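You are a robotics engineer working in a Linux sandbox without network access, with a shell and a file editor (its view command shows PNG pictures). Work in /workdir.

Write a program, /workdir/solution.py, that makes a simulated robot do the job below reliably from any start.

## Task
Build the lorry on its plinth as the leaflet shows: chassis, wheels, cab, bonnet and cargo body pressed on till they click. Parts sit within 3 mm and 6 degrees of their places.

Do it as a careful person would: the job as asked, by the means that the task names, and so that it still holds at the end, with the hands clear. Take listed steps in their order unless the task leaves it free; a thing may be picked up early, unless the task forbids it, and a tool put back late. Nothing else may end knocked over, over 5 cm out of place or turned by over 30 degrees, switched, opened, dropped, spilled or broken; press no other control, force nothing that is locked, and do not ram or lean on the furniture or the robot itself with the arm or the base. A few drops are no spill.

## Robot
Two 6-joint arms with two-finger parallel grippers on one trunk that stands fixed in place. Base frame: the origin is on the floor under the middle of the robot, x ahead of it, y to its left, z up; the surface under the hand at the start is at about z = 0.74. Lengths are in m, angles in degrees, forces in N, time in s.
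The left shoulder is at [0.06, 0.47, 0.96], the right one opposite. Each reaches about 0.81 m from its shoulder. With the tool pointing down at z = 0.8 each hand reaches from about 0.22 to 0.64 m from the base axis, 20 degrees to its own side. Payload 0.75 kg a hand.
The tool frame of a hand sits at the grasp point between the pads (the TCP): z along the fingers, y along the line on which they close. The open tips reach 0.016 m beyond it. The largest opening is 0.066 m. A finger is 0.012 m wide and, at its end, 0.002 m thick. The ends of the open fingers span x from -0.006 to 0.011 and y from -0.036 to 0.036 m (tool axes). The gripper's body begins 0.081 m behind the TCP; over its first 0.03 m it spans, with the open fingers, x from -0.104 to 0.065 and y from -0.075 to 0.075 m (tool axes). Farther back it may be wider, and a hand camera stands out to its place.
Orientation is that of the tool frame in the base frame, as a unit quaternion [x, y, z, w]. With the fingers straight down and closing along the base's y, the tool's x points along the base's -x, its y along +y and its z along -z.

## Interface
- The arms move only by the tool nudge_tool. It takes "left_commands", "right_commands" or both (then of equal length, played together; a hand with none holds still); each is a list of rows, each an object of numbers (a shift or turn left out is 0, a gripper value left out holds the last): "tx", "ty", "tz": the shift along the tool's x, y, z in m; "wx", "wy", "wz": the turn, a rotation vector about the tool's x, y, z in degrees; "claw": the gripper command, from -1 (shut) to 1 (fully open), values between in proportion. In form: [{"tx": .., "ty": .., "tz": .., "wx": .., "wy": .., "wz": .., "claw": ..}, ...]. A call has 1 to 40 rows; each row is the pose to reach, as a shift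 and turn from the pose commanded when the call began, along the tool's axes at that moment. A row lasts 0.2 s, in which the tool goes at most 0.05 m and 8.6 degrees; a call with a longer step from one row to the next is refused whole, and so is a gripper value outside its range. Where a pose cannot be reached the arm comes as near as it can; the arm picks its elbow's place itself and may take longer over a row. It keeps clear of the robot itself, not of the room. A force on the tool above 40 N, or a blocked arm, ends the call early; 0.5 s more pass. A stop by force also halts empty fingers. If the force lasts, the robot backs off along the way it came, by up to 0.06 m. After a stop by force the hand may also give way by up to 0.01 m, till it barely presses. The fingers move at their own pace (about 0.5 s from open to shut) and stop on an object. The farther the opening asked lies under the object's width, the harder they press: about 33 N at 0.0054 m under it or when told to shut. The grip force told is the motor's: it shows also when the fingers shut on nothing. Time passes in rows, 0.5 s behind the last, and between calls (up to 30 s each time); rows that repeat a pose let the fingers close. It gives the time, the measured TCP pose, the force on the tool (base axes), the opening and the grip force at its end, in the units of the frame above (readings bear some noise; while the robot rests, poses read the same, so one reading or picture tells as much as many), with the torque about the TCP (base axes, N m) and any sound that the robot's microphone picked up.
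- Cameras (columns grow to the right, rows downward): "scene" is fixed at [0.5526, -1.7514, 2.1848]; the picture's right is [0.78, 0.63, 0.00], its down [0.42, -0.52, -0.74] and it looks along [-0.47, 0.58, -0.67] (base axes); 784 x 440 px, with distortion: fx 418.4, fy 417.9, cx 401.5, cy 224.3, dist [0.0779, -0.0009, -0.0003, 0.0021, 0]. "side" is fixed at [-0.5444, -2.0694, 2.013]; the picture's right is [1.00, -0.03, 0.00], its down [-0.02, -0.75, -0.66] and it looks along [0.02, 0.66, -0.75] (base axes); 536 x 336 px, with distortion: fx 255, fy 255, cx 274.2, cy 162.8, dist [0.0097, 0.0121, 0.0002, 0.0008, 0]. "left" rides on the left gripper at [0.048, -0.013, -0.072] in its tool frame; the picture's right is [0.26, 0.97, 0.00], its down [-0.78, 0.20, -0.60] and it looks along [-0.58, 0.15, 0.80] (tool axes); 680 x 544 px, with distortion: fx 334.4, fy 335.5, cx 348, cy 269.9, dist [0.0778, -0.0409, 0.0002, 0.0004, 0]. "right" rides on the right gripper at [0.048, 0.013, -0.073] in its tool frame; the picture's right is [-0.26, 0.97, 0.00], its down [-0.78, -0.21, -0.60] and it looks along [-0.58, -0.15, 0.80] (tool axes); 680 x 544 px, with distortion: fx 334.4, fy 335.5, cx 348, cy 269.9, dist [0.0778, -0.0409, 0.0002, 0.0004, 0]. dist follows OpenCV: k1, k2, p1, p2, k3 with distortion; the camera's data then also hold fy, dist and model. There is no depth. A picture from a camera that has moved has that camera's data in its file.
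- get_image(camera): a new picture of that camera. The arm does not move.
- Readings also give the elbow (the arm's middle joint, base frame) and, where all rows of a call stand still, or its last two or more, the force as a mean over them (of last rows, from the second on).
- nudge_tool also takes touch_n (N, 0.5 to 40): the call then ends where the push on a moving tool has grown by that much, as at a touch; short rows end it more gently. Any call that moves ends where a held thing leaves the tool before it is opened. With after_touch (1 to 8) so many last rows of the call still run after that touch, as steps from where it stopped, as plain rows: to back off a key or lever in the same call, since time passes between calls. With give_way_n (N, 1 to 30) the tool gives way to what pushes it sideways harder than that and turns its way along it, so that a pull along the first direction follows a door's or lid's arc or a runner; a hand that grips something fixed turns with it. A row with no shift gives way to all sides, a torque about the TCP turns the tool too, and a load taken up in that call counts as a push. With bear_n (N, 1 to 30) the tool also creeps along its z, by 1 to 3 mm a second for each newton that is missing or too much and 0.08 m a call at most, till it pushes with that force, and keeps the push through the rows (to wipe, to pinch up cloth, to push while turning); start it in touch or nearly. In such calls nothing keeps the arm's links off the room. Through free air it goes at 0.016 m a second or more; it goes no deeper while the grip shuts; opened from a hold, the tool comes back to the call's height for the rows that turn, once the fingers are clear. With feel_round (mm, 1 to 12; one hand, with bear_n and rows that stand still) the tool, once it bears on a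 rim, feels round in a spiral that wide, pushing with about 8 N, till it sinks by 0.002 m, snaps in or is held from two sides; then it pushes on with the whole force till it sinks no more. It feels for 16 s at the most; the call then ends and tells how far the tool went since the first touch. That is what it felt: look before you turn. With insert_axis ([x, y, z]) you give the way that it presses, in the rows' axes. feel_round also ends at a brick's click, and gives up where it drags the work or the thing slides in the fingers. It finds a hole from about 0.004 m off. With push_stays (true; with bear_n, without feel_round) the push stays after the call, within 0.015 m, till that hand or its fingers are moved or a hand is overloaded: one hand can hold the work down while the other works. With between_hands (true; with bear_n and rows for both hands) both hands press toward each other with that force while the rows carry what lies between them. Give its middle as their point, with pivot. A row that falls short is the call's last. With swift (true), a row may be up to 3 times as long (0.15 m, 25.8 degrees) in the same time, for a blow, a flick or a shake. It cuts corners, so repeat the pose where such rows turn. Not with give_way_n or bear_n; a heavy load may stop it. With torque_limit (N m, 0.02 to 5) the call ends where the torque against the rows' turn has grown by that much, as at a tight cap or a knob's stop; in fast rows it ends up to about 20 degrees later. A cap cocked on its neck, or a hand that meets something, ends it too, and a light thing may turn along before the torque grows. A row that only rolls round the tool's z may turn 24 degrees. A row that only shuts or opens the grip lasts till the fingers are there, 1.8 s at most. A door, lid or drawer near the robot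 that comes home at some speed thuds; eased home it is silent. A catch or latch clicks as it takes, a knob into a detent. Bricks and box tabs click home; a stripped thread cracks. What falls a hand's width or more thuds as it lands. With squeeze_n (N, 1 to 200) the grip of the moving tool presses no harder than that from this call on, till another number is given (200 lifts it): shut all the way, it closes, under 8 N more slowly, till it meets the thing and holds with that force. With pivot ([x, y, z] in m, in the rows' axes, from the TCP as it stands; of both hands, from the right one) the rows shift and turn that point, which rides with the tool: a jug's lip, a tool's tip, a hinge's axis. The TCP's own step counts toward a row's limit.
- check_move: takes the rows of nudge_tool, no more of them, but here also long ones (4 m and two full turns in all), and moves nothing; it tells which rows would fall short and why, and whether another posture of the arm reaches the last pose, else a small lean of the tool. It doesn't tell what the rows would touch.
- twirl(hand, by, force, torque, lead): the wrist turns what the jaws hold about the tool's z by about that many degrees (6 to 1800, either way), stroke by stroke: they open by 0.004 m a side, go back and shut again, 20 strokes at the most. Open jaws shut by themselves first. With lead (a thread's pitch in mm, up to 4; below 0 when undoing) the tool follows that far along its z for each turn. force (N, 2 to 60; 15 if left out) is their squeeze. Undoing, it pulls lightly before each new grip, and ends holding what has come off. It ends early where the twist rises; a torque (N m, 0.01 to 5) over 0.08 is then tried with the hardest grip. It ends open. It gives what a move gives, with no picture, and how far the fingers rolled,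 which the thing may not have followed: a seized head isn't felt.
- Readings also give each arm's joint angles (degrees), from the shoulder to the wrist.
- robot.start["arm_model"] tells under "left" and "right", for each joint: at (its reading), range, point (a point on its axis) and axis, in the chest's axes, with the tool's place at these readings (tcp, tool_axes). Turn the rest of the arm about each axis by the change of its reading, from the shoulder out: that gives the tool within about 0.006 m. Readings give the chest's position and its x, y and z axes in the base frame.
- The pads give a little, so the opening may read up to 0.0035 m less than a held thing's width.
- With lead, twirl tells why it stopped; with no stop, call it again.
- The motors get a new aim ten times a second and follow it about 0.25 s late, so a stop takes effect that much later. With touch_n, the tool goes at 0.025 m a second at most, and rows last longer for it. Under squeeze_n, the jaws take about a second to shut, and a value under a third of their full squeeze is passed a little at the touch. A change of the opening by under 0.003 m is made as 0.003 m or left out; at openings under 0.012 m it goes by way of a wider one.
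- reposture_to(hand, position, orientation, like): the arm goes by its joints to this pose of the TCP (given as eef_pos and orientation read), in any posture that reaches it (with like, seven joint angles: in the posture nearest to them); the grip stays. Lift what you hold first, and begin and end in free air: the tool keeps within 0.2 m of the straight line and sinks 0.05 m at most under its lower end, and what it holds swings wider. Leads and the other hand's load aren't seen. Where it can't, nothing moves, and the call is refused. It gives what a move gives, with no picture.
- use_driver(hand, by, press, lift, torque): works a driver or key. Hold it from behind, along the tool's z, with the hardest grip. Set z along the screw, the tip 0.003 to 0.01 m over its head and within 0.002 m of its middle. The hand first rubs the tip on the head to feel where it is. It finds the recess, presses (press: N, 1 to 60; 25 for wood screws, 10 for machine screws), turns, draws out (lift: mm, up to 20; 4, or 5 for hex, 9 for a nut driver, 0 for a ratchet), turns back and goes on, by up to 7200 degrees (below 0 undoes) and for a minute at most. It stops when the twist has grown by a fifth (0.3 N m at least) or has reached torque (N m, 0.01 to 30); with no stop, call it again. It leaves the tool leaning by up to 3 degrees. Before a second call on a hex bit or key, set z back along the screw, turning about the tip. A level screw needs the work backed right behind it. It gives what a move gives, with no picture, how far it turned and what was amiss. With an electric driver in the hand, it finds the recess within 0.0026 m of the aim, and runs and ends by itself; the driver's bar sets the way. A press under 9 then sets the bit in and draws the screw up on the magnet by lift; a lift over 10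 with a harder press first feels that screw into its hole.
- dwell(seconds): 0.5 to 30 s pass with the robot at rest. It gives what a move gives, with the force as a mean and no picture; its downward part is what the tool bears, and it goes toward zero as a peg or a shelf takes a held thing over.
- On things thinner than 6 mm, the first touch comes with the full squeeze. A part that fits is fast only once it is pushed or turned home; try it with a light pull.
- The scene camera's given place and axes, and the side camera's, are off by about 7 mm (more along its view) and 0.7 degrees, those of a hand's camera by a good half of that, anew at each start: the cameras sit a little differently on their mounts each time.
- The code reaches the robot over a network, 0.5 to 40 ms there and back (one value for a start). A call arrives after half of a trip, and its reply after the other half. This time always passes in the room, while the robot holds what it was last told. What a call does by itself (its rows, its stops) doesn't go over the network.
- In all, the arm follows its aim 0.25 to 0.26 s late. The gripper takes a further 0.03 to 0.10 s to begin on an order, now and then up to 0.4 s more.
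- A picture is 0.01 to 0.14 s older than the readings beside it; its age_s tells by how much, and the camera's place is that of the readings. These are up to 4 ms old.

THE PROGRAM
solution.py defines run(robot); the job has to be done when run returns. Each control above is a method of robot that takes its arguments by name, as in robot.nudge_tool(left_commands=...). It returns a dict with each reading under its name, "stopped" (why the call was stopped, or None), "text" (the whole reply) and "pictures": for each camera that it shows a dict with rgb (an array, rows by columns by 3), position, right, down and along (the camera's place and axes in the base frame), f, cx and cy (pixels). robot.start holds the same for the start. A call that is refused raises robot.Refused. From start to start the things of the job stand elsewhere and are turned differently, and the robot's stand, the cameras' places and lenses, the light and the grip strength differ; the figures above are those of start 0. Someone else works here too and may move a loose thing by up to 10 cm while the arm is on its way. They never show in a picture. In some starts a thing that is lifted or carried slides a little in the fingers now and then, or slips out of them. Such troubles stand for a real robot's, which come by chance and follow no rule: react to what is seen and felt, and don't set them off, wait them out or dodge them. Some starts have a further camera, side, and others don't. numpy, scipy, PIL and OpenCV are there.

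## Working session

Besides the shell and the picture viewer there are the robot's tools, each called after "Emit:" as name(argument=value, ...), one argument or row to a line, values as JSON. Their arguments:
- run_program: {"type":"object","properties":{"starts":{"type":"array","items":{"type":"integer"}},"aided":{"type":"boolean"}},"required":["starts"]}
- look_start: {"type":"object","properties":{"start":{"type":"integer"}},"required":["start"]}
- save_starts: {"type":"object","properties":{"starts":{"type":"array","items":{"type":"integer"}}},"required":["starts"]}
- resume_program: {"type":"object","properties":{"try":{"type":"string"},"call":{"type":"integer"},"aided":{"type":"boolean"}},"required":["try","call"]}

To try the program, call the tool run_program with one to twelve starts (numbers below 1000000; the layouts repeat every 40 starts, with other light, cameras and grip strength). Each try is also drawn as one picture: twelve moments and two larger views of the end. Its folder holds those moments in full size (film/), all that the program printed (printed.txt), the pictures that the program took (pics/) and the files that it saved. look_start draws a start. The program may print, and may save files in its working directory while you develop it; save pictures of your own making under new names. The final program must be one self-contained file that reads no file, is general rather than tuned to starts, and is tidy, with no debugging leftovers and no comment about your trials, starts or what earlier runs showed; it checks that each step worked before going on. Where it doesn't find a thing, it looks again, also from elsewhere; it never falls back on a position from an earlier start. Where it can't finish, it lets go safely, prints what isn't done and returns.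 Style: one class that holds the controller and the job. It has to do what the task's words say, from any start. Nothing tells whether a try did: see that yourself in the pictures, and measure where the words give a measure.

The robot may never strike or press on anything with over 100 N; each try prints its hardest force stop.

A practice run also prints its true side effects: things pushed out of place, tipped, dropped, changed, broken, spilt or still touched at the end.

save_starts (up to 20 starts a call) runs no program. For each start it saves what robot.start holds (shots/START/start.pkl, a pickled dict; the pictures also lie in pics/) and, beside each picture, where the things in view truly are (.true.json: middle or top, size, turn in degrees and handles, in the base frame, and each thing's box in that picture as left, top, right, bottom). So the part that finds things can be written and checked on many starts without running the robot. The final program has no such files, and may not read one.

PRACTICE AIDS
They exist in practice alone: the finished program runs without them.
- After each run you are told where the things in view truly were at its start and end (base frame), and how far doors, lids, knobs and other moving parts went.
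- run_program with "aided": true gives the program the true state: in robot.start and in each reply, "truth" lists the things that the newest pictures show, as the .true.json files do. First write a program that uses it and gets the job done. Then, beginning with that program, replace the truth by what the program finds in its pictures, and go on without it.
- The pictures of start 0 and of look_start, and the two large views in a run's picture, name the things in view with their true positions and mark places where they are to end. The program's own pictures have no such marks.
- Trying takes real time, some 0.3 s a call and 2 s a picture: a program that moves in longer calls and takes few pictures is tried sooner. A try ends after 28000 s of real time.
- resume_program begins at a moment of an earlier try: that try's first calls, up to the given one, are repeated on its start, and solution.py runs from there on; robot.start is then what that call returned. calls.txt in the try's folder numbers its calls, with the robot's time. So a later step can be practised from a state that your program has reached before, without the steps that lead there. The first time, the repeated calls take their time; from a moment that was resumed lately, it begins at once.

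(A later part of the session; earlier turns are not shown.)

```bash
cd /workdir && cat src/e_state.py
```

```text
# ---------------------------------------------------------------- the controller and the job

CALIBRATION = np.radians(np.r_[[1.5, 1, 1, 2.5, 2, 2.5], [0.01, 0.5, 0.5, 0.3, 0.3, 0.01], [0.17] * 3, [0.4] * 3])
VIEW_NOISE = np.array([0.0003] * 3 + [0.001] * 3)
WIDE_FIT = ((20, (10, 6, 4)), (9, (3, 2)), (4, (1.4, 1)))
WIDEST_FIT = ((32, (18, 12, 8)),) + WIDE_FIT
FINE_FIT = ((10, (5, 3, 2)), (4, (1.4, 1)))
# Views of the left mat, mirrored for the right one: offset, direction, distance and the wrist's spin.
MAT_VIEWS = [((0, 0, 0), (0.4, 0, -1), 0.44, 0), ((0, 0, 0), (0.3, -0.4, -1), 0.38, 100), ((0, 0.02, 0), (0.35, 0.2, -1), 0.38, -100),
             ((0.07, 0.05, 0), (0.35, 0, -1), 0.29, 0), ((-0.07, 0.04, 0), (-0.1, 0, -1), 0.29, 0),
             ((0, -0.23, 0), (0.35, -0.55, -1), 0.38, 40)]
LARGE = 0.09
HOVER, LIFT, PICK_PLAY, DROP_PLAY = 0.045, 0.03, 0.005, 0.0
REGRASP_COST, AWKWARD = 7, 5
# Views of one spot: direction, mirrored for the right arm, and the wrist's spin.
SPOT_VIEWS = [((0.35, 0, -1), 0), ((0.2, -0.6, -1), 100), ((-0.1, 0.45, -1), -100)]
CLICK_FORCES, BRACE_FORCES, SQUEEZE = (8, 14, 19, 24, 28, 32, 32), (8, 16, 22, 25), 17
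PARK = np.array([0, -22, 118, 0, 80, 0.0])


class Setback(Exception):
    """A step did not go as planned."""


class LorryBuilder:
    """Finds the parts with the hand cameras, and fits them one by one in the leaflet's order."""

    def __init__(self, robot):
        self.robot = robot
        self.forms = {kind: shape(solids) for kind, solids in kit_solids().items()}
        self.forms.update(blade=shape(finger_solids()[:1]), knuckle=shape(finger_solids()[1:], 0.1),
                          hand=shape(hand_solids() + mirrored(finger_solids()), 9),
                          forearm=shape([box(span(45), span(45), (0, 300), 'finger')], 9))
        for name, side in (('left', 1), ('right', -1)):
            self.forms.update({name + ' mat': shape(mat_solids(side)), name + ' stands': shape(mat_solids(side)[1:], 9)})
        self.table = shape([box((-205, 450), span(800), (-30, 0), 'wood')], 9), pose((0.34, 0, TABLE))
        self.platform = shape([box((-400, 180), span(600), (600, 840), 'finger')], 9), np.eye(4)
        self.leaflet = shape([prism('y', [(215, 0), (400, 0), (400, 275), (350, 275)], -800, 800, 'cream')], 9), pose((0.34, 0, TABLE))
        self.finger_skin = np.vstack([skin(finger_solids()[:1], 3.5), skin(finger_solids()[1:], 10)])
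        self.hand_skin = skin(hand_solids(), 14)
        self.hand_corners = (points := self.hand_balls(0.01)[0])[ConvexHull(points).vertices]
        for kind in PINCHES:
            form = self.forms[kind]
            form.aspects, form.rests, form.grasps = aspects(form), rests(form, kind in ROUND), self.grasps(kind)
        self.covariance = np.diag(np.tile(CALIBRATION, 2) ** 2)
        self.pokes = downward_turns()
        self.bodies, self.mats, self.parts, self.plinth, self.clicked = [], [], [], None, False
        self.arms = self.left, self.right = [
            Record(name=name, side=side, slot=slot, calibration=np.zeros(18), mount=camera_mount(side), command=None,
                   lag=np.array([[-0.15, -1.5, -0.45, -0.1, -0.3, -0.2], [0.15, -0.05, 0.4, 0.1, 0.2, 0.2]]),
                   claw=1.0, held=None, grip=0.0, adrift=True)
            for name, side, slot in (('left', 1, 0), ('right', -1, 18))]
        self.read(robot.start)

    # ------------------------------------------------------------ what is known: arms, cameras and bodies

    def read(self, reply):
        self.reply = reply
        for arm in self.arms:
            arm.reading = pose(reply[arm.name + '_eef_pos'], Rotation.from_quat(reply[arm.name + '_orientation']).as_matrix())
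            arm.q, arm.width = joints_for(arm.side, arm.reading), reply[arm.name + '_gripper_width']
            arm.force = np.array(reply[arm.name + '_force'])

    def other(self, arm):
        return self.right if arm is self.left else self.left

    def misreading(self, arm, q):
        return np.degrees(arm.calibration[:6] + arm.calibration[6:12] * gravity_load(arm.side, q))

    def tool(self, arm, q=None):
        """Where the tool truly is at a reading."""
        q = arm.q if q is None else q
        return forward(arm.side, q + self.misreading(arm, q)).tool

    def joints(self, arm, T):
        """The reading at which the tool truly is at T."""
        q = joints_for(arm.side, T)
        return q - self.misreading(arm, q)

    def add_body(self, kind):
        body = Record(kind=kind, form=self.forms[kind], slot=len(self.covariance), parent=None, T=np.eye(4),
                      found=False, hidden=False, sure=False, fitted=False, clicked=False, score=0.0, seen=0, shunned=0.0, home=None)
        self.covariance = block_diag(self.covariance, np.eye(6))
        self.bodies.append(body)
        return body

    def doubt(self, body, millimetres, degrees):
        """Restarts a body's uncertainty, in its parent's axes."""
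        k = slice(body.slot, body.slot + 6)
        self.covariance[k], self.covariance[:, k] = 0, 0
        self.covariance[k, k] = np.diag(np.r_[np.ones(3) * millimetres / 1000, np.radians(np.ones(3) * degrees)] ** 2)

    def shake(self, body, millimetres, degrees):
        """Adds to a body's uncertainty."""
        k = np.arange(6) + body.slot
        self.covariance[k, k] += np.r_[np.ones(3) * millimetres / 1000, np.radians(np.ones(3) * degrees)] ** 2

    def where(self, body):
        if body.parent is None:
            return body.T
        return (self.plinth.T if body.parent is self.plinth else self.tool(body.parent)) @ body.T

    def middle(self, body):
        return apply(self.where(body), centre(body.form))

    def attach(self, body, parent):
        """Lets a body ride on an arm, on the plinth or on nothing from now on."""
        T = self.where(body)
        body.parent, body.T = parent, np.eye(4)
        body.T = inverse(self.where(body)) @ T
        for arm in self.arms:
            arm.held = body if arm is parent else None if arm.held is body else arm.held

    def items(self, but=()):
        return [(b.form, self.where(b)) for b in self.bodies if b.found and not any(b is other for other in but)]

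    def correct(self, change):
        for arm in self.arms:
            arm.calibration += change[arm.slot:arm.slot + 18]
        for body in self.bodies:
            pivot = pose(apply(body.T, centre(body.form)))
            body.T = pivot @ step(change[body.slot:body.slot + 6]) @ inverse(pivot) @ body.T

    # ------------------------------------------------------------ looking

    def look(self, arm):
        picture = self.robot.get_image(camera=arm.name)['pictures'][arm.name]
        u, _, v = np.linalg.svd(np.array([picture[axis] for axis in ('right', 'down', 'along')], float).T)
        view = develop(picture)
        view.arm, view.opening, view.error, view.other = arm, arm.width, np.zeros(6), self.tool(self.other(arm))
        view.q = joints_for(arm.side, pose(picture['position'], u @ v) @ inverse(arm.mount))
        view.cast[1:] = np.median(view.tones[-100:-40, np.r_[10:60, -60:-10]], (0, 1))[1:] - TONES[PAINTS.index('finger'), 1:]
        return view

    def camera(self, view):
        return self.tool(view.arm, view.q) @ step(view.error) @ view.arm.mount @ step(view.arm.calibration[12:])

    def scene(self, view, column=0, size=0):
        """All that a view shows, in the camera's axes, and (with size) how it moves there as the state changes."""
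        arm, to_camera = view.arm, inverse(self.camera(view))
        tool = inverse(arm.mount @ step(arm.calibration[12:]))
        items, owners = [(self.table[0], to_camera @ self.table[1])], [None]
        for flip in (1, -1):
            finger = tool @ pose(Y * flip * view.opening / 2, np.diag([1, flip, 1]))
            items += [(self.forms['blade'], finger), (self.forms['knuckle'], finger)]
            owners += [arm, None]
        items, owners = items + [(self.forms['hand'], to_camera @ view.other)], owners + [None]
        for body in self.bodies:
            if body.found and not body.hidden:
                items.append((body.form, tool @ body.T if body.parent is arm else to_camera @ self.where(body)))
                owners.append(body)
        if not size:
            return items, owners
        on_hand = np.zeros((6, size))
        on_hand[:, arm.slot + 12:arm.slot + 18] = -np.eye(6)
        in_room = on_hand - adjoint(to_camera) @ self.arm_rates(arm, view.q, size)
        in_room[:, column:column + 6] = -adjoint(tool)
        rates = []
        for owner, (_, T) in zip(owners, items):
            rates.append(on_hand if owner is arm or owner is None or owner.parent is arm else in_room)
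            while owner is not None and owner is not arm:
                own = np.zeros((6, size))
                if hasattr(owner, 'form'):
                    T = T @ inverse(owner.T)
                    own[:, owner.slot:owner.slot + 6] = adjoint(T @ pose(apply(owner.T, centre(owner.form))))
                else:
                    own = adjoint(to_camera) @ self.arm_rates(owner, owner.q, size)
                rates[-1], owner = rates[-1] + own, getattr(owner, 'parent', None)
        return items, owners, rates

    def arm_rates(self, arm, q, size):
        chain, rates = forward(arm.side, q + self.misreading(arm, q)), np.zeros((6, size))
        twists = np.c_[np.cross(chain.points, chain.axes), chain.axes].T
        rates[:, arm.slot:arm.slot + 12] = np.c_[twists, twists * gravity_load(arm.side, q)]
        return rates

    def balance(self, view):
        """Takes the picture's exposure and colour cast from the surfaces that should show in it."""
        uv = pixel_grid((0, 0), view.size, 16)
        paint = cast(self.scene(view)[0], np.zeros(3), sight(view, uv)).paint
        known = np.isin(paint, [PAINTS.index(name) for name in ('mat', 'slate', 'olive', 'tan')]) & usable(view, uv)
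        if known.sum() > 30:
            view.cast = np.median(sample(view.tones, uv[known]) - TONES[paint[known]], 0)

    def edge_terms(self, views, reach, only):
        """For each view and thing in it: its edge points' candidates, and how they move with the state."""
        terms, first = [], len(self.covariance)
        for k, view in enumerate(views):
            items, owners, rates = self.scene(view, first + 6 * k, first + 6 * len(views))
            chosen = [i for i, owner in enumerate(owners) if owner is not None and (only is None or owner is only)]
            edges = outline(view, items, chosen, 3.0)
            if len(edges.uv):
                offsets, merits = edge_candidates(view, edges, reach)
                motion = edge_rates(view, edges)
                terms += [Record(owner=owners[i], offsets=offsets[m], merits=merits[m], motion=motion[m], rates=rates[i], heed=1.0)
                          for i, m in ((i, edges.item == i) for i in chosen) if m.any()]
        return terms

    def adjust(self, views, schedule=FINE_FIT, only=None):
        """Fits the arms' calibration and all poses, or only one body's pose, to the edges in the views."""
        first = len(self.covariance)
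        prior = block_diag(self.covariance, np.diag(np.tile(VIEW_NOISE, len(views)) ** 2))
        moved = np.concatenate([np.zeros(first)] + [view.error for view in views])
        free = np.arange(len(prior)) if only is None else only.slot + np.arange(6)
        information = np.linalg.inv(prior[np.ix_(free, free)])
        for reach, blurs in schedule:
            for view in views if only is None else ():
                self.balance(view)
            terms, change = self.edge_terms(views, reach, only), np.zeros(len(prior))
            for blur in np.repeat(blurs, 3):
                matrix, pull = information.copy(), -information @ moved[free]
                for term in terms:
                    aim, term.trust = assign(term.offsets, term.merits, term.motion @ (term.rates @ change), blur)
                    weights = term.trust * np.clip(term.trust.mean() * 6 - 1.2, 0.02, 1) / blur ** 2 / (1 + len(aim) / 80)
                    rates, weighted = term.rates[:, free], term.motion.T * weights
                    matrix += rates.T @ (weighted @ term.motion @ rates)
                    pull += rates.T @ (weighted @ aim)
                change[free] = np.linalg.solve(matrix, pull)
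            self.correct(change)
            moved += change
            for view, error in zip(views, moved[first:].reshape(-1, 6)):
                view.error = error.copy()
        if only is None:
            self.covariance = np.linalg.inv(matrix)[:first, :first]
        for body in self.bodies if only is None else [only]:
            trust = np.concatenate([np.zeros(0)] + [term.trust for term in terms if term.owner is body])
            body.seen, body.score = len(trust), trust.sum() / (len(trust) + 1)

    def observe(self, arm, schedule=FINE_FIT):
        for k in range(arm.slot, arm.slot + 6):
            self.covariance[k, k] += np.radians(0.025) ** 2
        view = self.look(arm)
        self.adjust([view], schedule)
        return view
```

```bash
cd /workdir && cat src/f_find.py src/g_move.py
```

```text
    # ------------------------------------------------------------ finding things

    def match_slab(self, view, body, paint, around, radius):
        """The place near a point where a flat rectangular body covers the most of its colour in a view."""
        cell, half = 0.005, np.linalg.norm(body.form.high[:2]) + 0.005
        count, inner = 2 * int((half + radius) / cell) + 1, 2 * int(half / cell) + 1
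        ground = (pixel_grid((0, 0), (count, count), 1) - count // 2) * cell + around[:2]
        points = apply(inverse(self.camera(view)), np.c_[ground, np.full(len(ground), TABLE + 0.01)])
        uv = pixels(view, points)
        seen = sample(view.tones, uv.reshape(count, count, 2)).reshape(-1, 3)
        hit = cast(self.scene(view)[0][1:5], np.zeros(3), unit(points))
        chroma = np.linalg.norm((seen - view.cast - TONES[PAINTS.index(paint)])[:, 1:], axis=1)
        votes = np.clip((0.16 - chroma) * 20, -1, 1) * (usable(view, uv) & (hit.item < 0) & (points[:, 2] > 0.05))
        best = None
        for yaw in np.arange(-12, 13, 1.5):
            local = np.abs((pixel_grid((0, 0), (inner, inner), 1) - inner // 2) * cell @ turn(Z, yaw)[:2, :2])
            beyond = (local - body.form.high[:2]).max(1)
            template = np.where(beyond < 0, 0.3 + (beyond > -0.025), -1.0 * (beyond < 0.02))
            scores = cv2.matchTemplate(np.float32(votes).reshape(count, -1), np.float32(template).reshape(inner, -1), cv2.TM_CCORR)
            _, score, _, at = cv2.minMaxLoc(scores)
            if best is None or score > best[0]:
                best = score, pose(np.r_[around[:2] + (np.array(at) - len(scores) // 2) * cell, TABLE], turn(Z, yaw))
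        return best[1]

    def refit(self, views, schedule):
        """Calibrates the views' arms afresh on the mats and the plinth."""
        cameras = [self.camera(view) for view in views]
        for view, camera in zip(views, cameras):
            k = slice(view.arm.slot, view.arm.slot + 18)
            view.arm.calibration[:], self.covariance[k], self.covariance[:, k] = 0, 0, 0
            self.covariance[k, k] = np.diag(CALIBRATION ** 2)
            view.error = gap(self.tool(view.arm, view.q), camera @ inverse(view.arm.mount))
        for body in self.bodies:
            self.doubt(body, (40, 40, 0.1), (0.02, 0.02, 5))
        self.adjust(views, schedule)

    def find_mat(self, arm):
        """Looks at an arm's mat from several sides, which also shows how far the arm's readings are off."""
        mat, views, mirror = self.add_body(arm.name + ' mat'), [], np.array([1, arm.side, 1])
        target = np.array([0.44, 0.06 + 0.28 * arm.side, TABLE])
        for offset, along, distance, turned in MAT_VIEWS:
            self.face(arm, target + offset * mirror, along * mirror, distance, turned)
            view = self.look(arm)
            place = self.match_slab(view, mat, 'mat', target, 0.16 if not views else 0.07 if len(views) < 3 else 0.02)
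            if not views:
                mat.T, mat.found = place, True
            tool = self.tool(arm, view.q)
            view.error = gap(tool, mat.T @ inverse(place) @ tool) * (len(views) < 3)
            views.append(view)
            if len(views) <= 3:
                self.refit(views, WIDEST_FIT)
            target = mat.T[:3, 3]
            self.table, self.leaflet = ((form, pose((target[0], 0, TABLE))) for form, _ in (self.table, self.leaflet))
        self.refit(views, WIDE_FIT)
        self.mats.append(mat)
        self.park(arm)
        return views

    def survey(self):
        """Finds the mats and the plinth; returns the views."""
        for arm in self.arms:
            self.park(arm)
        views = self.find_mat(self.left)
        self.mats[0].found = False
        views += self.find_mat(self.right)
        self.mats[0].found = True
        self.plinth = self.add_body('plinth')
        between = (self.mats[0].T + self.mats[1].T)[:3, 3] / 2
        self.plinth.T, self.plinth.found = self.match_slab(views[len(MAT_VIEWS) - 1], self.plinth, 'slate', between, 0.05), True
        self.refit(views, WIDEST_FIT)
        return views

    def ground(self, places):
        """The height of the table, mat or plinth at each of many places."""
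        height = np.full(len(places), TABLE)
        for slab in self.mats + [self.plinth]:
            over = (np.abs((places[:, :2] - slab.T[:2, 3]) @ slab.T[:2, :2]) < slab.form.high[:2]).all(1)
            height[over] = TABLE + slab.form.highs[0, 2]
        return height

    def mask(self, view, body=None):
        """Notes where a view shows bare backdrop, or strikes one more body out of that."""
        rays = sight(view, pixel_grid((0, 0), view.size, 2))
        items, owners = self.scene(view)
        if body:
            view.open &= cast([item for item, owner in zip(items, owners) if owner is body], np.zeros(3), rays).item < 0
            return
        hit = cast(items + [(self.leaflet[0], inverse(self.camera(view)) @ self.leaflet[1])], np.zeros(3), rays)
        slabs = [k for k, owner in enumerate(owners) if any(owner is slab for slab in self.mats + [self.plinth])]
        view.open = np.isin(hit.item, [0] + slabs)
        view.backdrop = np.maximum(plausibility(view, hit.paint, 1.7) + 0.8, -2.6)

    def guesses(self, body, looks, places):
        """The likeliest ways in which a part lies at one of the places, by the colours in the views."""
        form, random, count = body.form, np.random.default_rng(0), 12000
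        turns, heights = map(np.array, zip(*form.rests))
        leans = int(form.size < LARGE)

        def poses(g):
            """Rows of x, y, yaw, rest and whether it leans on a slab's edge, as middles and turns."""
            rest, arm = g[:, 3].astype(int), 0.3 * form.size * g[:, 4:]
            levels = np.array([self.ground(g[:, :2] + arm * way) for way in ((0, 1), (0, -1), (-1, 0), (1, 0))])
            lean = Rotation.from_rotvec(np.c_[(levels[::2] - levels[1::2]).T * 2 / form.size, np.zeros(len(g))]).as_matrix()
            return np.c_[g[:, :2], levels.mean(0) + heights[rest]], lean @ about(Z, g[:, 2]) @ turns[rest]

        points = np.c_[places, self.ground(places) + 0.012]
        hints = [sample(cv2.blur(maps.max(0), (5, 5)), pixels(view, apply(inverse(camera), points))[:, None] / 2).ravel()
                 for view, maps, camera in looks]
        odds = np.mean(hints, 0) ** 2 + 1e-4
        g = np.c_[places[random.choice(len(places), count, p=odds / odds.sum())], random.uniform(0, 360, count),
                  random.integers(0, len(turns), count), random.integers(0, 1 + leans, count)]
        for detail, keep, jitter in ((30, 120, 0.12), (60, 60, 0.06), (60, 30, 0.03), (150, 16, 0.015), (150, 12, 0.008), (150, 5 + 3 * leans, 0)):
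            middles, turned = poses(g)
            order = np.argsort(-sum(support(*look, form, middles, turned, detail) for look in looks) * (1 + 0.12 * (g[:, 3] == 0)))
            g = g[order[distinct(body.kind, form.size, middles[order], turned[order], keep)]]
            if jitter:
                spread = np.array([form.size, form.size, 110, 0, 0]) * jitter
                g = np.vstack([g, np.c_[g[:, :4], leans - g[:, 4]]] + [g + random.normal(size=g.shape) * spread for _ in range(30)])
        return [pose(middle, R) @ pose(-centre(form)) for middle, R in zip(*poses(g))]

    def rate(self, body, looks, T):
        """Fits a part from a guessed pose, and rates the result by its colours and edges."""
        body.parent, body.T, body.found, large = None, T, True, body.form.size > LARGE
        self.doubt(body, *(((6, 6, 0.1), (0.05, 0.05, 6)) if large else ((4, 4, 2), (5, 5, 8))))
        self.adjust([look[0] for look in looks], WIDE_FIT if large else FINE_FIT, only=body)
        colours = sum(coverage(view, maps, body.form, inverse(camera) @ body.T) for view, maps, camera in looks) / 12
        rating = max(colours, 0) * min(body.score / 0.55, 1) + (body.score - 0.3) * body.seen
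        return Record(rating=rating * (1 + 0.02 * body.T[2, 2]), colours=colours, score=body.score, seen=body.seen, T=body.T)

    def identify(self, body, views, places=None, T=None):
        """Finds how a part lies, at one of the places or near a pose; returns the ratings of all distinct ways."""
        form, looks = body.form, [(view, evidence(view, body.form), self.camera(view)) for view in views]
        fits = [self.rate(body, looks, guess) for guess in ([T] if places is None else self.guesses(body, looks, places))]
        best = max(fits, key=lambda fit: fit.rating).T
        if places is not None:
            middle, variants = apply(best, centre(form)), best[:3, :3] @ QUARTER_TURNS
            variants = variants[(variants[:, 2] @ np.array([R[2] for R, _ in form.rests]).T).max(1) > 0.85]
            middles = np.tile(middle, (len(variants), 1))
            colours = sum(support(*look, form, middles, variants) for look in looks)
            likely = [k for k in np.argsort(-colours) if colours[k] > 0.6 * colours.max() or variants[k, 2, 2] > 0.85]
            turns = np.concatenate([[best[:3, :3]], variants[likely]])
            for k in distinct(body.kind, form.size, np.zeros((len(turns), 3)), turns, 8)[1:]:
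                fits.append(self.rate(body, looks, pose(middle, turns[k]) @ pose(-centre(form))))
        fits.sort(key=lambda fit: -fit.rating)
        poses = np.array([fit.T @ pose(centre(form)) for fit in fits])
        body.T, body.score, body.seen = fits[0].T, fits[0].score, fits[0].seen
        self.doubt(body, (2, 2, 1.5), (3, 3, 4))
        return [fits[k] for k in distinct(body.kind, form.size, poses[:, :3, 3], poses[:, :3, :3], 4)]

    def places(self, around, radius):
        """Points on the table near a place."""
        grid = pixel_grid(around[:2] - radius, around[:2] + radius, 0.004)
        return grid[np.abs(grid[:, 0] - self.table[1][0, 3]) < 0.195]

    def judge(self, body, fits, margin):
        """Keeps a part as found if its best fit is good, and as sure if no other comes near."""
        body.found = fits[0].score > 0.35 and fits[0].colours > 0
        body.sure = body.found and (len(fits) == 1 or fits[1].rating < margin * fits[0].rating)

    def find_parts(self, views):
        """Finds the parts of the leaflet's steps on and around the mats, the large ones first."""
        self.parts = [self.add_body(kind) for kind, *_ in STEPS]
        for view in views:
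            self.mask(view)
        for index in FINDING_ORDER:
            body, side = self.parts[index], int(index in ON_RIGHT_MAT)
            mat, own = self.mats[side], [view for view in views if view.arm is self.arms[side]]
            if index in STANDS:
                place, angle = STANDS[index]
                fits = self.identify(body, own, T=mat.T @ pose(np.array(place) / 1000, turn(X, angle)))
            else:
                fits = self.identify(body, own, self.places(mat.T[:3, 3], 0.26))
            self.judge(body, fits, 0.88)
            for view in views:
                self.mask(view, body)

    def look_round(self, spot, distance):
        """Views of a spot from three sides, taken with the nearer free hand."""
        arm = self.left if spot[1] > 0 else self.right
        arm, views = self.other(arm) if arm.held else arm, []
        if not self.other(arm).held:
            self.park(self.other(arm))
        self.open_to(arm, FULL_OPENING)
        for along, turned in SPOT_VIEWS:
            self.face(arm, spot, np.array(along) * [1, arm.side, 1], distance, turned)
            views.append(self.observe(arm, WIDE_FIT))
            self.mask(views[-1])
        return views

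    def locate(self, body):
        """Looks for a part where it was last, then all over the table, and makes sure of it from close by."""
        self.attach(body, None)
        last = np.r_[self.middle(body)[:2], TABLE + 0.02]
        for spot, radius in [(last, 0.14)] + [(slab.T[:3, 3], 0.28) for slab in self.mats + [self.plinth]]:
            if not body.found:
                views = self.look_round(spot, 0.2 + 0.7 * radius)
                self.judge(body, self.identify(body, views, self.places(spot, radius)), 0)
            if body.found:
                spot = self.middle(body)
                body.hidden = True
                views = self.look_round(spot, 0.13 + 0.6 * body.form.size)
                body.hidden = False
                self.judge(body, self.identify(body, views, self.places(spot, 0.02)), np.inf)
            if body.sure:
                return
        raise Setback('the ' + body.kind + ' is nowhere to be seen')

    # ------------------------------------------------------------ moving

    def play(self, tracks, **options):
        """Sends (arm, commanded poses) tracks in step; tells whether they ran to their end."""
        length = max(len(poses) for _, poses in tracks)
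        for begin in range(0, length, 40):
            rows, ends = {}, []
            for arm, poses in tracks:
                poses = [poses[min(k, len(poses) - 1)] for k in range(begin, min(begin + 40, length))]
                shifts = [gap(arm.command, T) * ([1] * 3 + [180 / np.pi] * 3) for T in poses]
                rows[arm.name + '_commands'] = [
                    dict(zip(('tx', 'ty', 'tz', 'wx', 'wy', 'wz'), map(float, v)), claw=arm.claw) for v in shifts]
                ends.append(poses[-1])
            self.read(self.robot.nudge_tool(**rows, **options))
            text, stopped = self.reply['text'], self.reply['stopped']
            self.clicked |= 'snap' in text or 'click' in text
            for (arm, _), end in zip(tracks, ends):
                arm.command = arm.reading if stopped else end
                arm.adrift |= bool(stopped or 'bear_n' in options) or 'out of reach' in text
            if stopped:
                return False
        return True

    def drive(self, tracks):
        """Plays tracks that have to run to their end."""
        if not self.play([(arm, self.bridged(arm.command, poses)) for arm, poses in tracks]):
            raise Setback(self.reply['stopped'])

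    def lead(self, arm, q, drift):
        """How far the command has to lead soft joints that drift up (1), down (-1) or not at all."""
        sag = np.array([[[0, 0.85, 0.2, 0.2, 0.2, 0]], [[0, 0.3, 0.2, 0.2, 0.2, 0]]]) * gravity_load(arm.side, q)
        falling, rising = arm.lag[:, None] - sag
        return (rising + falling) / 2 + drift * (rising - falling) / 2

    def track(self, arm, waypoints, pace, force=np.zeros(3)):
        """Commanded poses that take the readings through the waypoints, and the joints' drift at the end."""
        path = [arm.q]
        for q in waypoints:
            tools = forward(arm.side, np.linspace(path[-1], q, 9)).tool
            strides = np.linalg.norm(np.reshape([gap(A, B) for A, B in zip(tools, tools[1:])], (-1, 2, 3)), axis=2)
            path += list(np.linspace(path[-1], q, int(8 * (strides / [0.032, 0.11]).max() / pace) + 2)[1:])
        drifts = [np.zeros(6)]
        for change in np.diff(path, axis=0):
            drifts.append(np.clip(drifts[-1] + change / 0.1, -1, 1))
        path, drifts = np.array(path[1:] + path[-1:] * 2), np.array(drifts[1:] + drifts[-1:] + drifts[:1])
        commands = path + self.lead(arm, path, drifts) + give(arm.side, path, force, TIP_CORNERS.mean(0))
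        return forward(arm.side, commands).tool, drifts[-2]

    @staticmethod
    def bridged(start, poses):
        """The poses, with others in between wherever a row would be too long."""
        rows = [start]
        for T in poses:
            last, v = rows[-1], gap(rows[-1], T)
            count = int(max(np.linalg.norm(v[:3]) / 0.048, np.linalg.norm(v[3:]) / 0.145)) + 1
            rows += [last @ step(v * k / count) for k in range(1, count + 1)]
        return rows[1:]

    def follow(self, arm, waypoints, pace=1.0, learn=True):
        poses, drift = self.track(arm, waypoints, pace)
        self.drive([(arm, poses)])
        if learn:
            arm.lag += 0.3 * np.clip(waypoints[-1] - arm.q, -0.4, 0.4) * np.array([drift == -1, drift == 1])

    def line(self, arm, T):
        """Waypoints of the straight way to T, as far as the arm reaches."""
        start = self.tool(arm)
        v = gap(start, T)
        count = int(np.linalg.norm(v[:3]) / 0.012) + 1
        q = self.joints(arm, np.array([start @ step(v * k / count) for k in range(1, count + 1)]))
        return list(q[np.cumprod(joint_room(q) > -4) > 0]) or [arm.q]

    def settle(self, arm, T, within=0.0007):
        """Goes straight to a pose nearby, and corrects until the readings agree."""
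        for _ in range(4):
            error = gap(self.tool(arm), T)
            if np.linalg.norm(error[:3]) < within and np.linalg.norm(error[3:]) < within * 12:
                return
            self.follow(arm, self.line(arm, T), 0.4)

    def open_to(self, arm, width):
        arm.claw = float(np.clip(2 * width / FULL_OPENING - 1, -1, 1))
        self.drive([(arm, [arm.command] * 2)])

    def park(self, arm):
        """Takes an arm out of the way; there, an absolute move makes its commanded pose known again."""
        if arm.command is not None and np.abs(arm.q - PARK).max() > 4:
            self.travel(arm, PARK)
        if arm.adrift:
            arm.command, arm.adrift = forward(arm.side, PARK).tool, False
            self.read(self.robot.reposture_to(
                hand=arm.name, position=arm.command[:3, 3].tolist(), like=np.insert(PARK, 2, 0).tolist(),
                orientation=Rotation.from_matrix(arm.command[:3, :3]).as_quat().tolist()))

    def exert(self, arm, T, force, point):
        """Pushes with a point of the tool, so that the tool keeps the pose T for all that its joints give."""
        q = self.joints(arm, T)[None]
        bend = give(arm.side, q, force, point)
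        command = forward(arm.side, q + bend + self.lead(arm, q, np.clip(bend / 0.2, -1, 1))).tool[0]
        self.drive([(arm, [arm.command @ step(gap(arm.command, command) / 2), command, command])])

    def push(self, arm, way, point, forces):
        """Pushes straight along a way, harder and harder, till it clicks or gives way."""
        start, extra, self.clicked = self.tool(arm), np.zeros(3), False
        for force in forces:
            shift = self.tool(arm)[:3, 3] - start[:3, 3]
            if self.clicked or np.linalg.norm(shift) > 0.008:
                return
            self.exert(arm, pose(way * (shift @ way)) @ start, way * force + extra, point)
            extra = np.clip(extra + 0.6 * np.clip(way * force + arm.force, -5, 5), -10, 10)

    def relax(self, arm):
        self.exert(arm, self.tool(arm), np.zeros(3), np.zeros(3))

    # ------------------------------------------------------------ keeping clear

    def limbs(self, arm):
        """An arm's hand and forearm as obstacles."""
        chain = forward(arm.side, arm.q + self.misreading(arm, arm.q))
        along = Rotation.align_vectors([chain.points[3] - chain.points[2]], [Z])[0].as_matrix()
        return [(self.forms['hand'], chain.tool), (self.forms['forearm'], pose(chain.points[2], along))]

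    def obstacles(self, but=()):
        return [self.table, self.platform, self.leaflet] + self.items(but)

    def hand_balls(self, width):
        """The hand as balls in the tool's axes; they grow with the distance from the fingertips."""
        finger = self.finger_skin + Y * width / 2
        points = np.vstack([finger, finger * [1, -1, 1], self.hand_skin])
        return points, np.interp(-points[:, 2], [0.0, 0.04, 0.1], [0, 0.002, 0.006])

    def room(self, arm, q, width, items, limit=0.008, load=None):
        """The least gap between the items and an arm, with the body that it holds, at each of many readings."""
        chain = forward(arm.side, q + self.misreading(arm, q))
        points, radii = self.hand_balls(width)
        if load:
            extra = apply(load.T, load.form.points[load.form.lottery < 0.25])
            points, radii = np.vstack([points, extra]), np.r_[radii, np.zeros(len(extra))]
        forearms = pose(chain.points[:, 2], chain.axes[:, 3, :, None] * -arm.side * Z)
        return np.minimum(clearance(items, chain.tool, points, radii, limit),
                          clearance(items, forearms, np.linspace(0 * Z, FOREARM * Z, 8), 0.04, limit))

    def travel(self, arm, q):
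        """Goes to a reading by the lowest route that is clear, lifting the arm from the shoulder as far as needed."""
        items, options = self.obstacles([arm.held]) + self.limbs(self.other(arm)), []
        for height in (0, 0.05, 0.1, 0.16, 0.22):
            top = max(self.tool(arm)[2, 3], self.tool(arm, q)[2, 3]) + height
            route = [arm.q] + [self.raised(arm, end, top) for end in (arm.q, q) if height] + [q]
            path = np.vstack([np.linspace(a, b, int(np.abs(b - a).max() / 1.5) + 2) for a, b in zip(route, route[1:])])
            gaps = self.room(arm, path, arm.width, items, 0.025, arm.held)
            tips = self.tool(arm, path)[:, :3, 3]
            wanted = np.minimum(*[gaps[k] - 0.002 + 0.15 * np.linalg.norm(tips - tips[k], axis=1) for k in (0, -1)])
            if gaps.min() > min(gaps[0], gaps[-1], 0.002) - 0.001:
                options.append(((gaps - np.minimum(wanted, 0.024)).min(), route))
                if options[-1][0] > 0:
                    break
        if not options:
            raise Setback('no clear way')
        self.follow(arm, max(options, key=lambda option: option[0])[1][1:])

    def raised(self, arm, q, level):
        """A reading with the tool above where it is at q: straight up as far as it reaches, then from the shoulder."""
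        T = self.tool(arm, q)
        for share in (1, 0.7, 0.4, 0):
            higher = self.joints(arm, pose(Z * share * (level - T[2, 3])) @ T)
            if joint_room(higher) > -3 and np.abs(higher - q).max() < 50:
                break
        reach = np.hypot(T[0, 3] - 0.06, T[1, 3] - 0.47 * arm.side)
        return higher - np.eye(6)[1] * np.degrees((1 - share) * (level - T[2, 3]) / reach)

    def face(self, arm, target, along, distance, turned=0.0):
        """Travels so that the camera looks at a point, as nearly along a direction and from a distance as it can."""
        lens, along, tools, costs = arm.mount @ pose(rotation=turn(X, 16)), unit(along), [], []
        leaning = [turn(axis, lean) @ along for axis in (X, Y, X + Y, X - Y) for lean in (-30, -15, 15, 30)]
        for direction in leaning + [along]:
            rolls = Rotation.align_vectors([direction], [Z])[0].as_matrix() @ about(Z, np.arange(0, 360, 15))
            for scale in (1, 0.8, 1.25, 1.6):
                tools += list(pose(target - direction * distance * scale, rolls) @ inverse(lens))
                costs += [(1 - direction @ along) * 2500 + abs(scale - 1) * 300] * len(rolls)
        q = self.joints(arm, np.array(tools))
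        costs = costs + 0.7 * np.abs(q[:, 3]) + 0.5 * np.abs(q[:, 5] - turned) + 1e4 * (joint_room(q) < 4)
        items = self.obstacles([arm.held]) + self.limbs(self.other(arm))
        for some in np.array_split(np.argsort(costs)[:(costs < 1e4).sum()], 20):
            clear = some[self.room(arm, q[some], arm.width, items, 0.03, arm.held) > 0.029] if len(some) else some
            if len(clear):
                return self.travel(arm, q[clear[0]])
        raise Setback('no place to look from')

    def back_off(self, arm):
        """Draws the hand back along its fingers or upward, whichever is clearer."""
        T, items = self.tool(arm), self.obstacles([arm.held])
        ways = [self.line(arm, pose(way * HOVER) @ T) for way in (-T[:3, 2], unit(Z - T[:3, 2]), Z)]
        gaps = [self.room(arm, np.array(way), arm.width, items, 0.002, arm.held).min() + 1e-4 * len(way) for way in ways]
        self.follow(arm, ways[int(np.argmax(gaps))], 0.3, learn=False)
```

```bash
cd /workdir && cat src/h_plan.py dev/harness.py dev/t_job.py
```

```text
    # ------------------------------------------------------------ choosing grasps

    def grasps(self, kind):
        """All tool poses, in a part's axes, that pinch it and touch it nowhere else."""
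        form, rows = self.forms[kind], []
        for point, axis, width, cost in PINCHES[kind]:
            turns = about(axis, np.arange(0, 360, 7.5)) @ np.array([np.cross(axis, -Z), axis, -Z]).T
            turns = np.concatenate([turns, turns @ turn(Z, 180)])
            tools, width = pose(np.array(point) / 1000 - turns @ PINCH_POINT, turns), width / 1000
            for opening, back in ((width + 0.002, 0), (width + 0.009, 0), (width + 0.009, 0.012), (width + 0.009, 0.025)):
                points, radii = self.hand_balls(min(opening, FULL_OPENING))
                tools = tools[clearance([(form, np.eye(4))], tools, points - Z * back, radii / 2, 0.001) > 0]
            rows += [(T, width, cost) for T in tools]
        tools, widths, costs = map(np.array, zip(*rows))
        spins = np.arange(0, 360, 15 if kind in ROUND else 180 if kind in REVERSIBLE else 360)
        return Record(tools=tools, widths=widths, costs=costs, twins=pose(rotation=about(Z, spins)))

    def awkwardness(self, arm, tools, lift):
        """A cost for each of many grasping poses, from the joints' limits, the tool's slant and the table."""
        costs = np.full(tools.shape[:-2], np.inf)
        wrist = tools[..., :3, 3] - tools[..., :3, 2] * HAND - [0.06, 0.47 * arm.side, 0.96]
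        above = (tools[..., 2, 2] < 0.2) & (np.linalg.norm(wrist, axis=-1) < UPPER_ARM + FOREARM)
        above[above] = tools[above][:, 2, 3] + (tools[above][:, 2, :3] @ self.hand_corners.T).min(-1) > TABLE
        tools = tools[above]
        q = joints_for(arm.side, np.stack([tools, pose(lift) @ tools, tools @ pose(-Z * HOVER)])) - np.degrees(arm.calibration[:6])
        margins = np.minimum(q - JOINT_LOW, JOINT_HIGH - q).min(0)
        strain = (np.exp(-np.maximum(margins, 0) / [8, 8, 18, 15, 10, 10]) * [1, 1, 2, 1, 1.5, 1]).sum(-1)
        costs[above] = np.where(margins.min(-1) > 0, strain + 2 * (1 + tools[:, 2, 2]), np.inf)
        return costs

    def ratings(self, arm, body, T, lift, play):
        """For each grasp of a part posed at T: its cost, and the like-looking turn of the part that it needs."""
        grasps, items = body.form.grasps, self.obstacles([body])
        tools = T @ grasps.twins @ grasps.tools[:, None]
        costs, checked = self.awkwardness(arm, tools, lift), np.zeros(tools.shape[:2], bool)
        rows = np.arange(len(costs))
        for _ in range(6):
            twin = costs.argmin(1)
            due = np.isfinite(costs[rows, twin]) & ~checked[rows, twin]
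            for width in set(grasps.widths[due]):
                k = np.flatnonzero(due & (grasps.widths == width))
                at = tools[k, twin[k]]
                way = np.stack([at, pose(lift / 3) @ at] + [at @ pose(-Z * back) for back in (0.015, 0.03, HOVER)], 1)
                gaps = self.room(arm, self.joints(arm, way.reshape(-1, 4, 4)), opening_for(width, play), items, 0.006)
                gaps = gaps.reshape(len(k), -1).min(1)
                costs[k, twin[k]] += np.where(gaps > 0, 3 * (1 - gaps / 0.006) ** 2, np.inf)
                checked[k, twin[k]] = True
        costs[~checked] = np.inf
        return Record(costs=costs.min(1), twins=grasps.twins[costs.argmin(1)])

    def best_grasp(self, body, starts, ends):
        """The cheapest grasp of either arm, given both arms' ratings at the start and at the end."""
        grasps = body.form.grasps
        totals = np.array([start.costs + end.costs + grasps.costs + body.shunned for start, end in zip(starts, ends)])
        a, k = np.unravel_index(totals.argmin(), totals.shape)
        return Record(cost=totals[a, k], arm=self.arms[a], tool=grasps.tools[k], width=grasps.widths[k],
                      start=starts[a].twins[k], end=ends[a].twins[k], stop=None)

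    def both_ratings(self, body, T, lift, play):
        return [self.ratings(arm, body, T, lift, play) for arm in self.arms]

    def free_spots(self, body):
        """A few level places, well within an arm's reach, with room to set a part down."""
        grid, radius = pixel_grid((0.28, -0.56), (0.6, 0.6), 0.02), body.form.size / 2
        levels = np.array([self.ground(grid + way * radius * 0.8) for way in unit(pixel_grid((-1, -1), (2, 2), 1))])
        points = np.c_[grid, levels[0] + 0.017]
        others = [(other.form, self.where(other)) for other in self.parts if other.found and other is not body]
        stands = [(self.forms[arm.name + ' stands'], mat.T) for arm, mat in zip(self.arms, self.mats)]
        gaps = clearance(others + stands, pose(points), np.zeros((1, 3)), radius, 0.05)
        inside = np.abs(grid[:, 0] - self.table[1][0, 3]) < 0.17 - radius
        good = (np.ptp(levels, axis=0) == 0) & (levels[0] < TABLE + 0.01) & (gaps > 0.004) & inside
        spots = []
        for arm in self.arms:
            worth = np.where(good, gaps - 0.25 * np.abs(np.hypot(grid[:, 0] - 0.06, grid[:, 1] - 0.47 * arm.side) - 0.4), -np.inf)
            worth[grid[:, 1] * arm.side < 0] = -np.inf
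            while np.isfinite(worth.max()) and len(spots) < 4 + 4 * (arm is self.right):
                spots.append(points[worth.argmax()] - Z * 0.017)
                worth[np.linalg.norm(grid - spots[-1][:2], axis=1) < 0.06] = -np.inf
        return spots

    def stops(self, body):
        """Poses in which a part can be set down on the table."""
        form, poses = body.form, []
        for R, height in form.rests:
            turns = about(Z, np.arange(0, 360, 360 if body.kind in ROUND and abs(R[2, 2]) > 0.9 else 15)) @ R
            poses += [T for spot in self.free_spots(body) for T in pose(spot + Z * height, turns) @ pose(-centre(form))]
        if not poses:
            raise Setback('no room on the table')
        return np.array(poses)

    def plan(self, body, starts, ends):
        """The grasp that takes a part to its goal or, where there is none, to a better way of lying on the table."""
        grasps, best = body.form.grasps, self.best_grasp(body, starts, ends)
        if best.cost < REGRASP_COST:
            return best
        stops, tools = self.stops(body), grasps.twins[::1 + 2 * (body.kind in ROUND)] @ grasps.tools[:, None]
        at = [np.array([self.awkwardness(arm, stop @ tools, Z * LIFT).min(1) for stop in stops]) + grasps.costs
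              for arm in self.arms]
        first, second = (np.min([(a + rating.costs).min(1) for a, rating in zip(at, both)], 0) for both in (starts, ends))
        detour = 40 - 10 * stops[:, 2, 2]
        totals = first + np.minimum(second, detour)
        for k in np.argsort(totals)[:10]:
            if totals[k] + REGRASP_COST / 2 >= best.cost:
                break
            drops, picks = (self.both_ratings(body, stops[k], Z * LIFT, play) for play in (DROP_PLAY, PICK_PLAY))
            option = self.best_grasp(body, starts, drops)
            option.cost += min(self.best_grasp(body, picks, ends).cost, detour[k]) + REGRASP_COST / 2
            if option.cost < best.cost:
                best, best.stop = option, stops[k]
        return best

    def fingertip_pose(self, arm, point, normal, carried=(), shift=np.eye(4)):
        """The cost and the pose of the best way to put the shut fingertips to a surface that then moves by a shift."""
        corners = TIP_CORNERS @ np.swapaxes(self.pokes, 1, 2)
        weights = np.exp(((corners @ normal).min(1, keepdims=True) - corners @ normal) / 0.0005)
        tools = pose(point - np.einsum('nk,nki->ni', weights, corners) / weights.sum(1)[:, None], self.pokes)
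        costs = np.maximum(*[self.awkwardness(arm, T @ tools, Z * LIFT) for T in (np.eye(4), shift)])
        costs += 1.5 * (1 + tools[:, :3, 2] @ normal)
        order = np.argsort(costs)[:min(np.isfinite(costs).sum(), 300)]
        if not len(order):
            return np.inf, None
        tools, costs = tools[order], costs[order]
        checks = [(pose(normal * 0.004), self.obstacles(), 0.004), (np.eye(4), self.limbs(self.other(arm)), 0.04),
                  (pose(normal * 0.006 + Z * 0.015), self.obstacles(), 0.006),
                  (pose(normal * 0.006 + Z * LIFT), self.obstacles(), 0.006)]
        if carried:
            checks += [(step(gap(np.eye(4), shift) * share), self.obstacles(carried), 0.003) for share in (0.3, 0.6, 1)]
        for T, items, limit in checks:
            gaps = self.room(arm, self.joints(arm, T @ tools), 0.0, items, limit)
            costs += np.where(gaps > 0.3 * limit, 3 * (1 - gaps / limit) ** 2, np.inf)
        return costs.min(), tools[costs.argmin()]
import pickle, time, traceback
np.set_printoptions(precision=1, suppress=True, linewidth=200)
class Logged:
    def __init__(s, robot, log): s.robot, s.log, s.start, s.Refused, s.n, s.t, s.calls = robot, log, robot.start, robot.Refused, 0, 0, []
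    def __getattr__(s, name):
        def call(**k):
            r = getattr(s.robot, name)(**k); s.n += 1
            if name == 'get_image':
                s.picture = r['pictures'][k['camera']]
                if 'heard' in r['text']: s.log('  #%d image %s' % (s.n, r['text']))
                return r
            s.t = r.get('time', s.t)
            hands = [h for h in ('left', 'right') if h + '_commands' in k or k.get('hand') == h]
            s.calls.append((s.n, name, k, {a: b for a, b in r.items() if a != 'pictures'}))
            extra = [l for l in r['text'].splitlines() if not l.startswith(('time', 'left', 'right', 'chest'))]
            s.log('  #%d %s %s %s' % (s.n, name[:6], ' '.join('%s n%d %s F%s w%.1f g%.0f' % (h[0], len(k.get(h + '_commands', [])),
                  np.array([k[h + '_commands'][-1][a] * 1e3 for a in ('tx', 'ty', 'tz')]) if h + '_commands' in k else '', np.array(r[h + '_force']), r[h + '_gripper_width'] * 1e3, r[h + '_grip_force']) for h in hands),
                  {a: b for a, b in k.items() if a not in ('left_commands', 'right_commands', 'position', 'orientation', 'like', 'hand')} or '') + ' | '.join(extra))
            return r
        return call
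class Dev(LorryBuilder):
    def __init__(s, robot):
        s.file = open('log.txt', 'w'); s.k = 0; s.tag = 'survey'; s.store = open('views.pkl', 'wb')
        super().__init__(Logged(robot, s.write))
    def write(s, text): s.file.write(text + '\n'); s.file.flush()
    def note(s, text, v=None):
        s.write('%5.0f %s: %s %s' % (s.robot.t, s.tag, text, '' if v is None else '%s %s' % (v[:3] * 1e3, np.degrees(v[3:]))))
    def setback(s, e):
        s.note('SETBACK %r' % e); s.write(''.join(traceback.format_tb(e.__traceback__)[-4:]) if not isinstance(e, Setback) else '    at ' + '>'.join(f.name for f in traceback.extract_tb(e.__traceback__)))
    def judge(s, body, fits, margin):
        super().judge(body, fits, margin)
        s.note('judge %s found %s sure %s at %s up %s | ' % (body.kind, body.found, body.sure, s.middle(body) * 1e3, np.round(body.T[2, :3] * 10)) + ' '.join('%.0f(c%.0f s%.2f n%d)' % (f.rating, f.colours, f.score, f.seen) for f in fits))
    def shove(s, slab, goal):
        s.note('shove ' + slab.kind, gap(slab.T, goal)); super().shove(slab, goal); s.note('shoved', gap(goal, slab.T))
    def snapshot(s):
        return dict(bodies=[(b.kind, b.T.copy(), b.found, None if b.parent is None else getattr(b.parent, 'name', 'plinth')) for b in s.bodies],
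                    cal=[a.calibration.copy() for a in s.arms], reply={k: v for k, v in s.reply.items() if k != 'pictures'}, cov=np.float32(s.covariance.diagonal()))
    def look(s, arm):
        view = super().look(arm); s.k += 1; view.k = s.k
        pic = dict(s.robot.picture)
        pic['rgb'] = s.robot.n; pickle.dump((arm.name, pic, s.snapshot(), s.tag), s.store); s.store.flush()
        return view
    def observe(s, arm, *a, **k):
        before = {id(b): s.where(b) for b in s.bodies}; tool = s.tool(arm)
        view = super().observe(arm, *a, **k)
        items, owners = s.scene(view); im = np.ascontiguousarray((255 * np.clip(view.rgb / 255, 0, 1) ** 0.75).astype(np.uint8)[..., ::-1])
        e = outline(view, items, [i for i, o in enumerate(owners) if o is not None], 4.0)
        for (u, v), i in zip(e.uv, e.item): im[int(v + .5), int(u + .5)] = (0, 255, 255) if owners[i] is arm.held else (255, 0, 255)
        cv2.putText(im, '%d %s' % (s.k, s.tag), (5, 535), 0, 0.7, (0, 255, 0), 2); cv2.imwrite('ov%03d.jpg' % s.k, im, [1, 85])
        s.write('  look %d tool moved %s ' % (s.k, gap(tool, s.tool(arm))[:3] * 1e3) + ' '.join('%s:%.2f/%d' % (b.kind[:4], b.score, b.seen) for b in s.bodies if b.found and b.seen > 40))
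        return view
    def finish(s):
        pickle.dump(s.robot.calls, open('calls.pkl', 'wb'))
def run(robot):
    b = Dev(robot)
    try:
        b.build()
    except Exception:
        b.write(traceback.format_exc()); print(traceback.format_exc()[-300:])
    b.finish()
```

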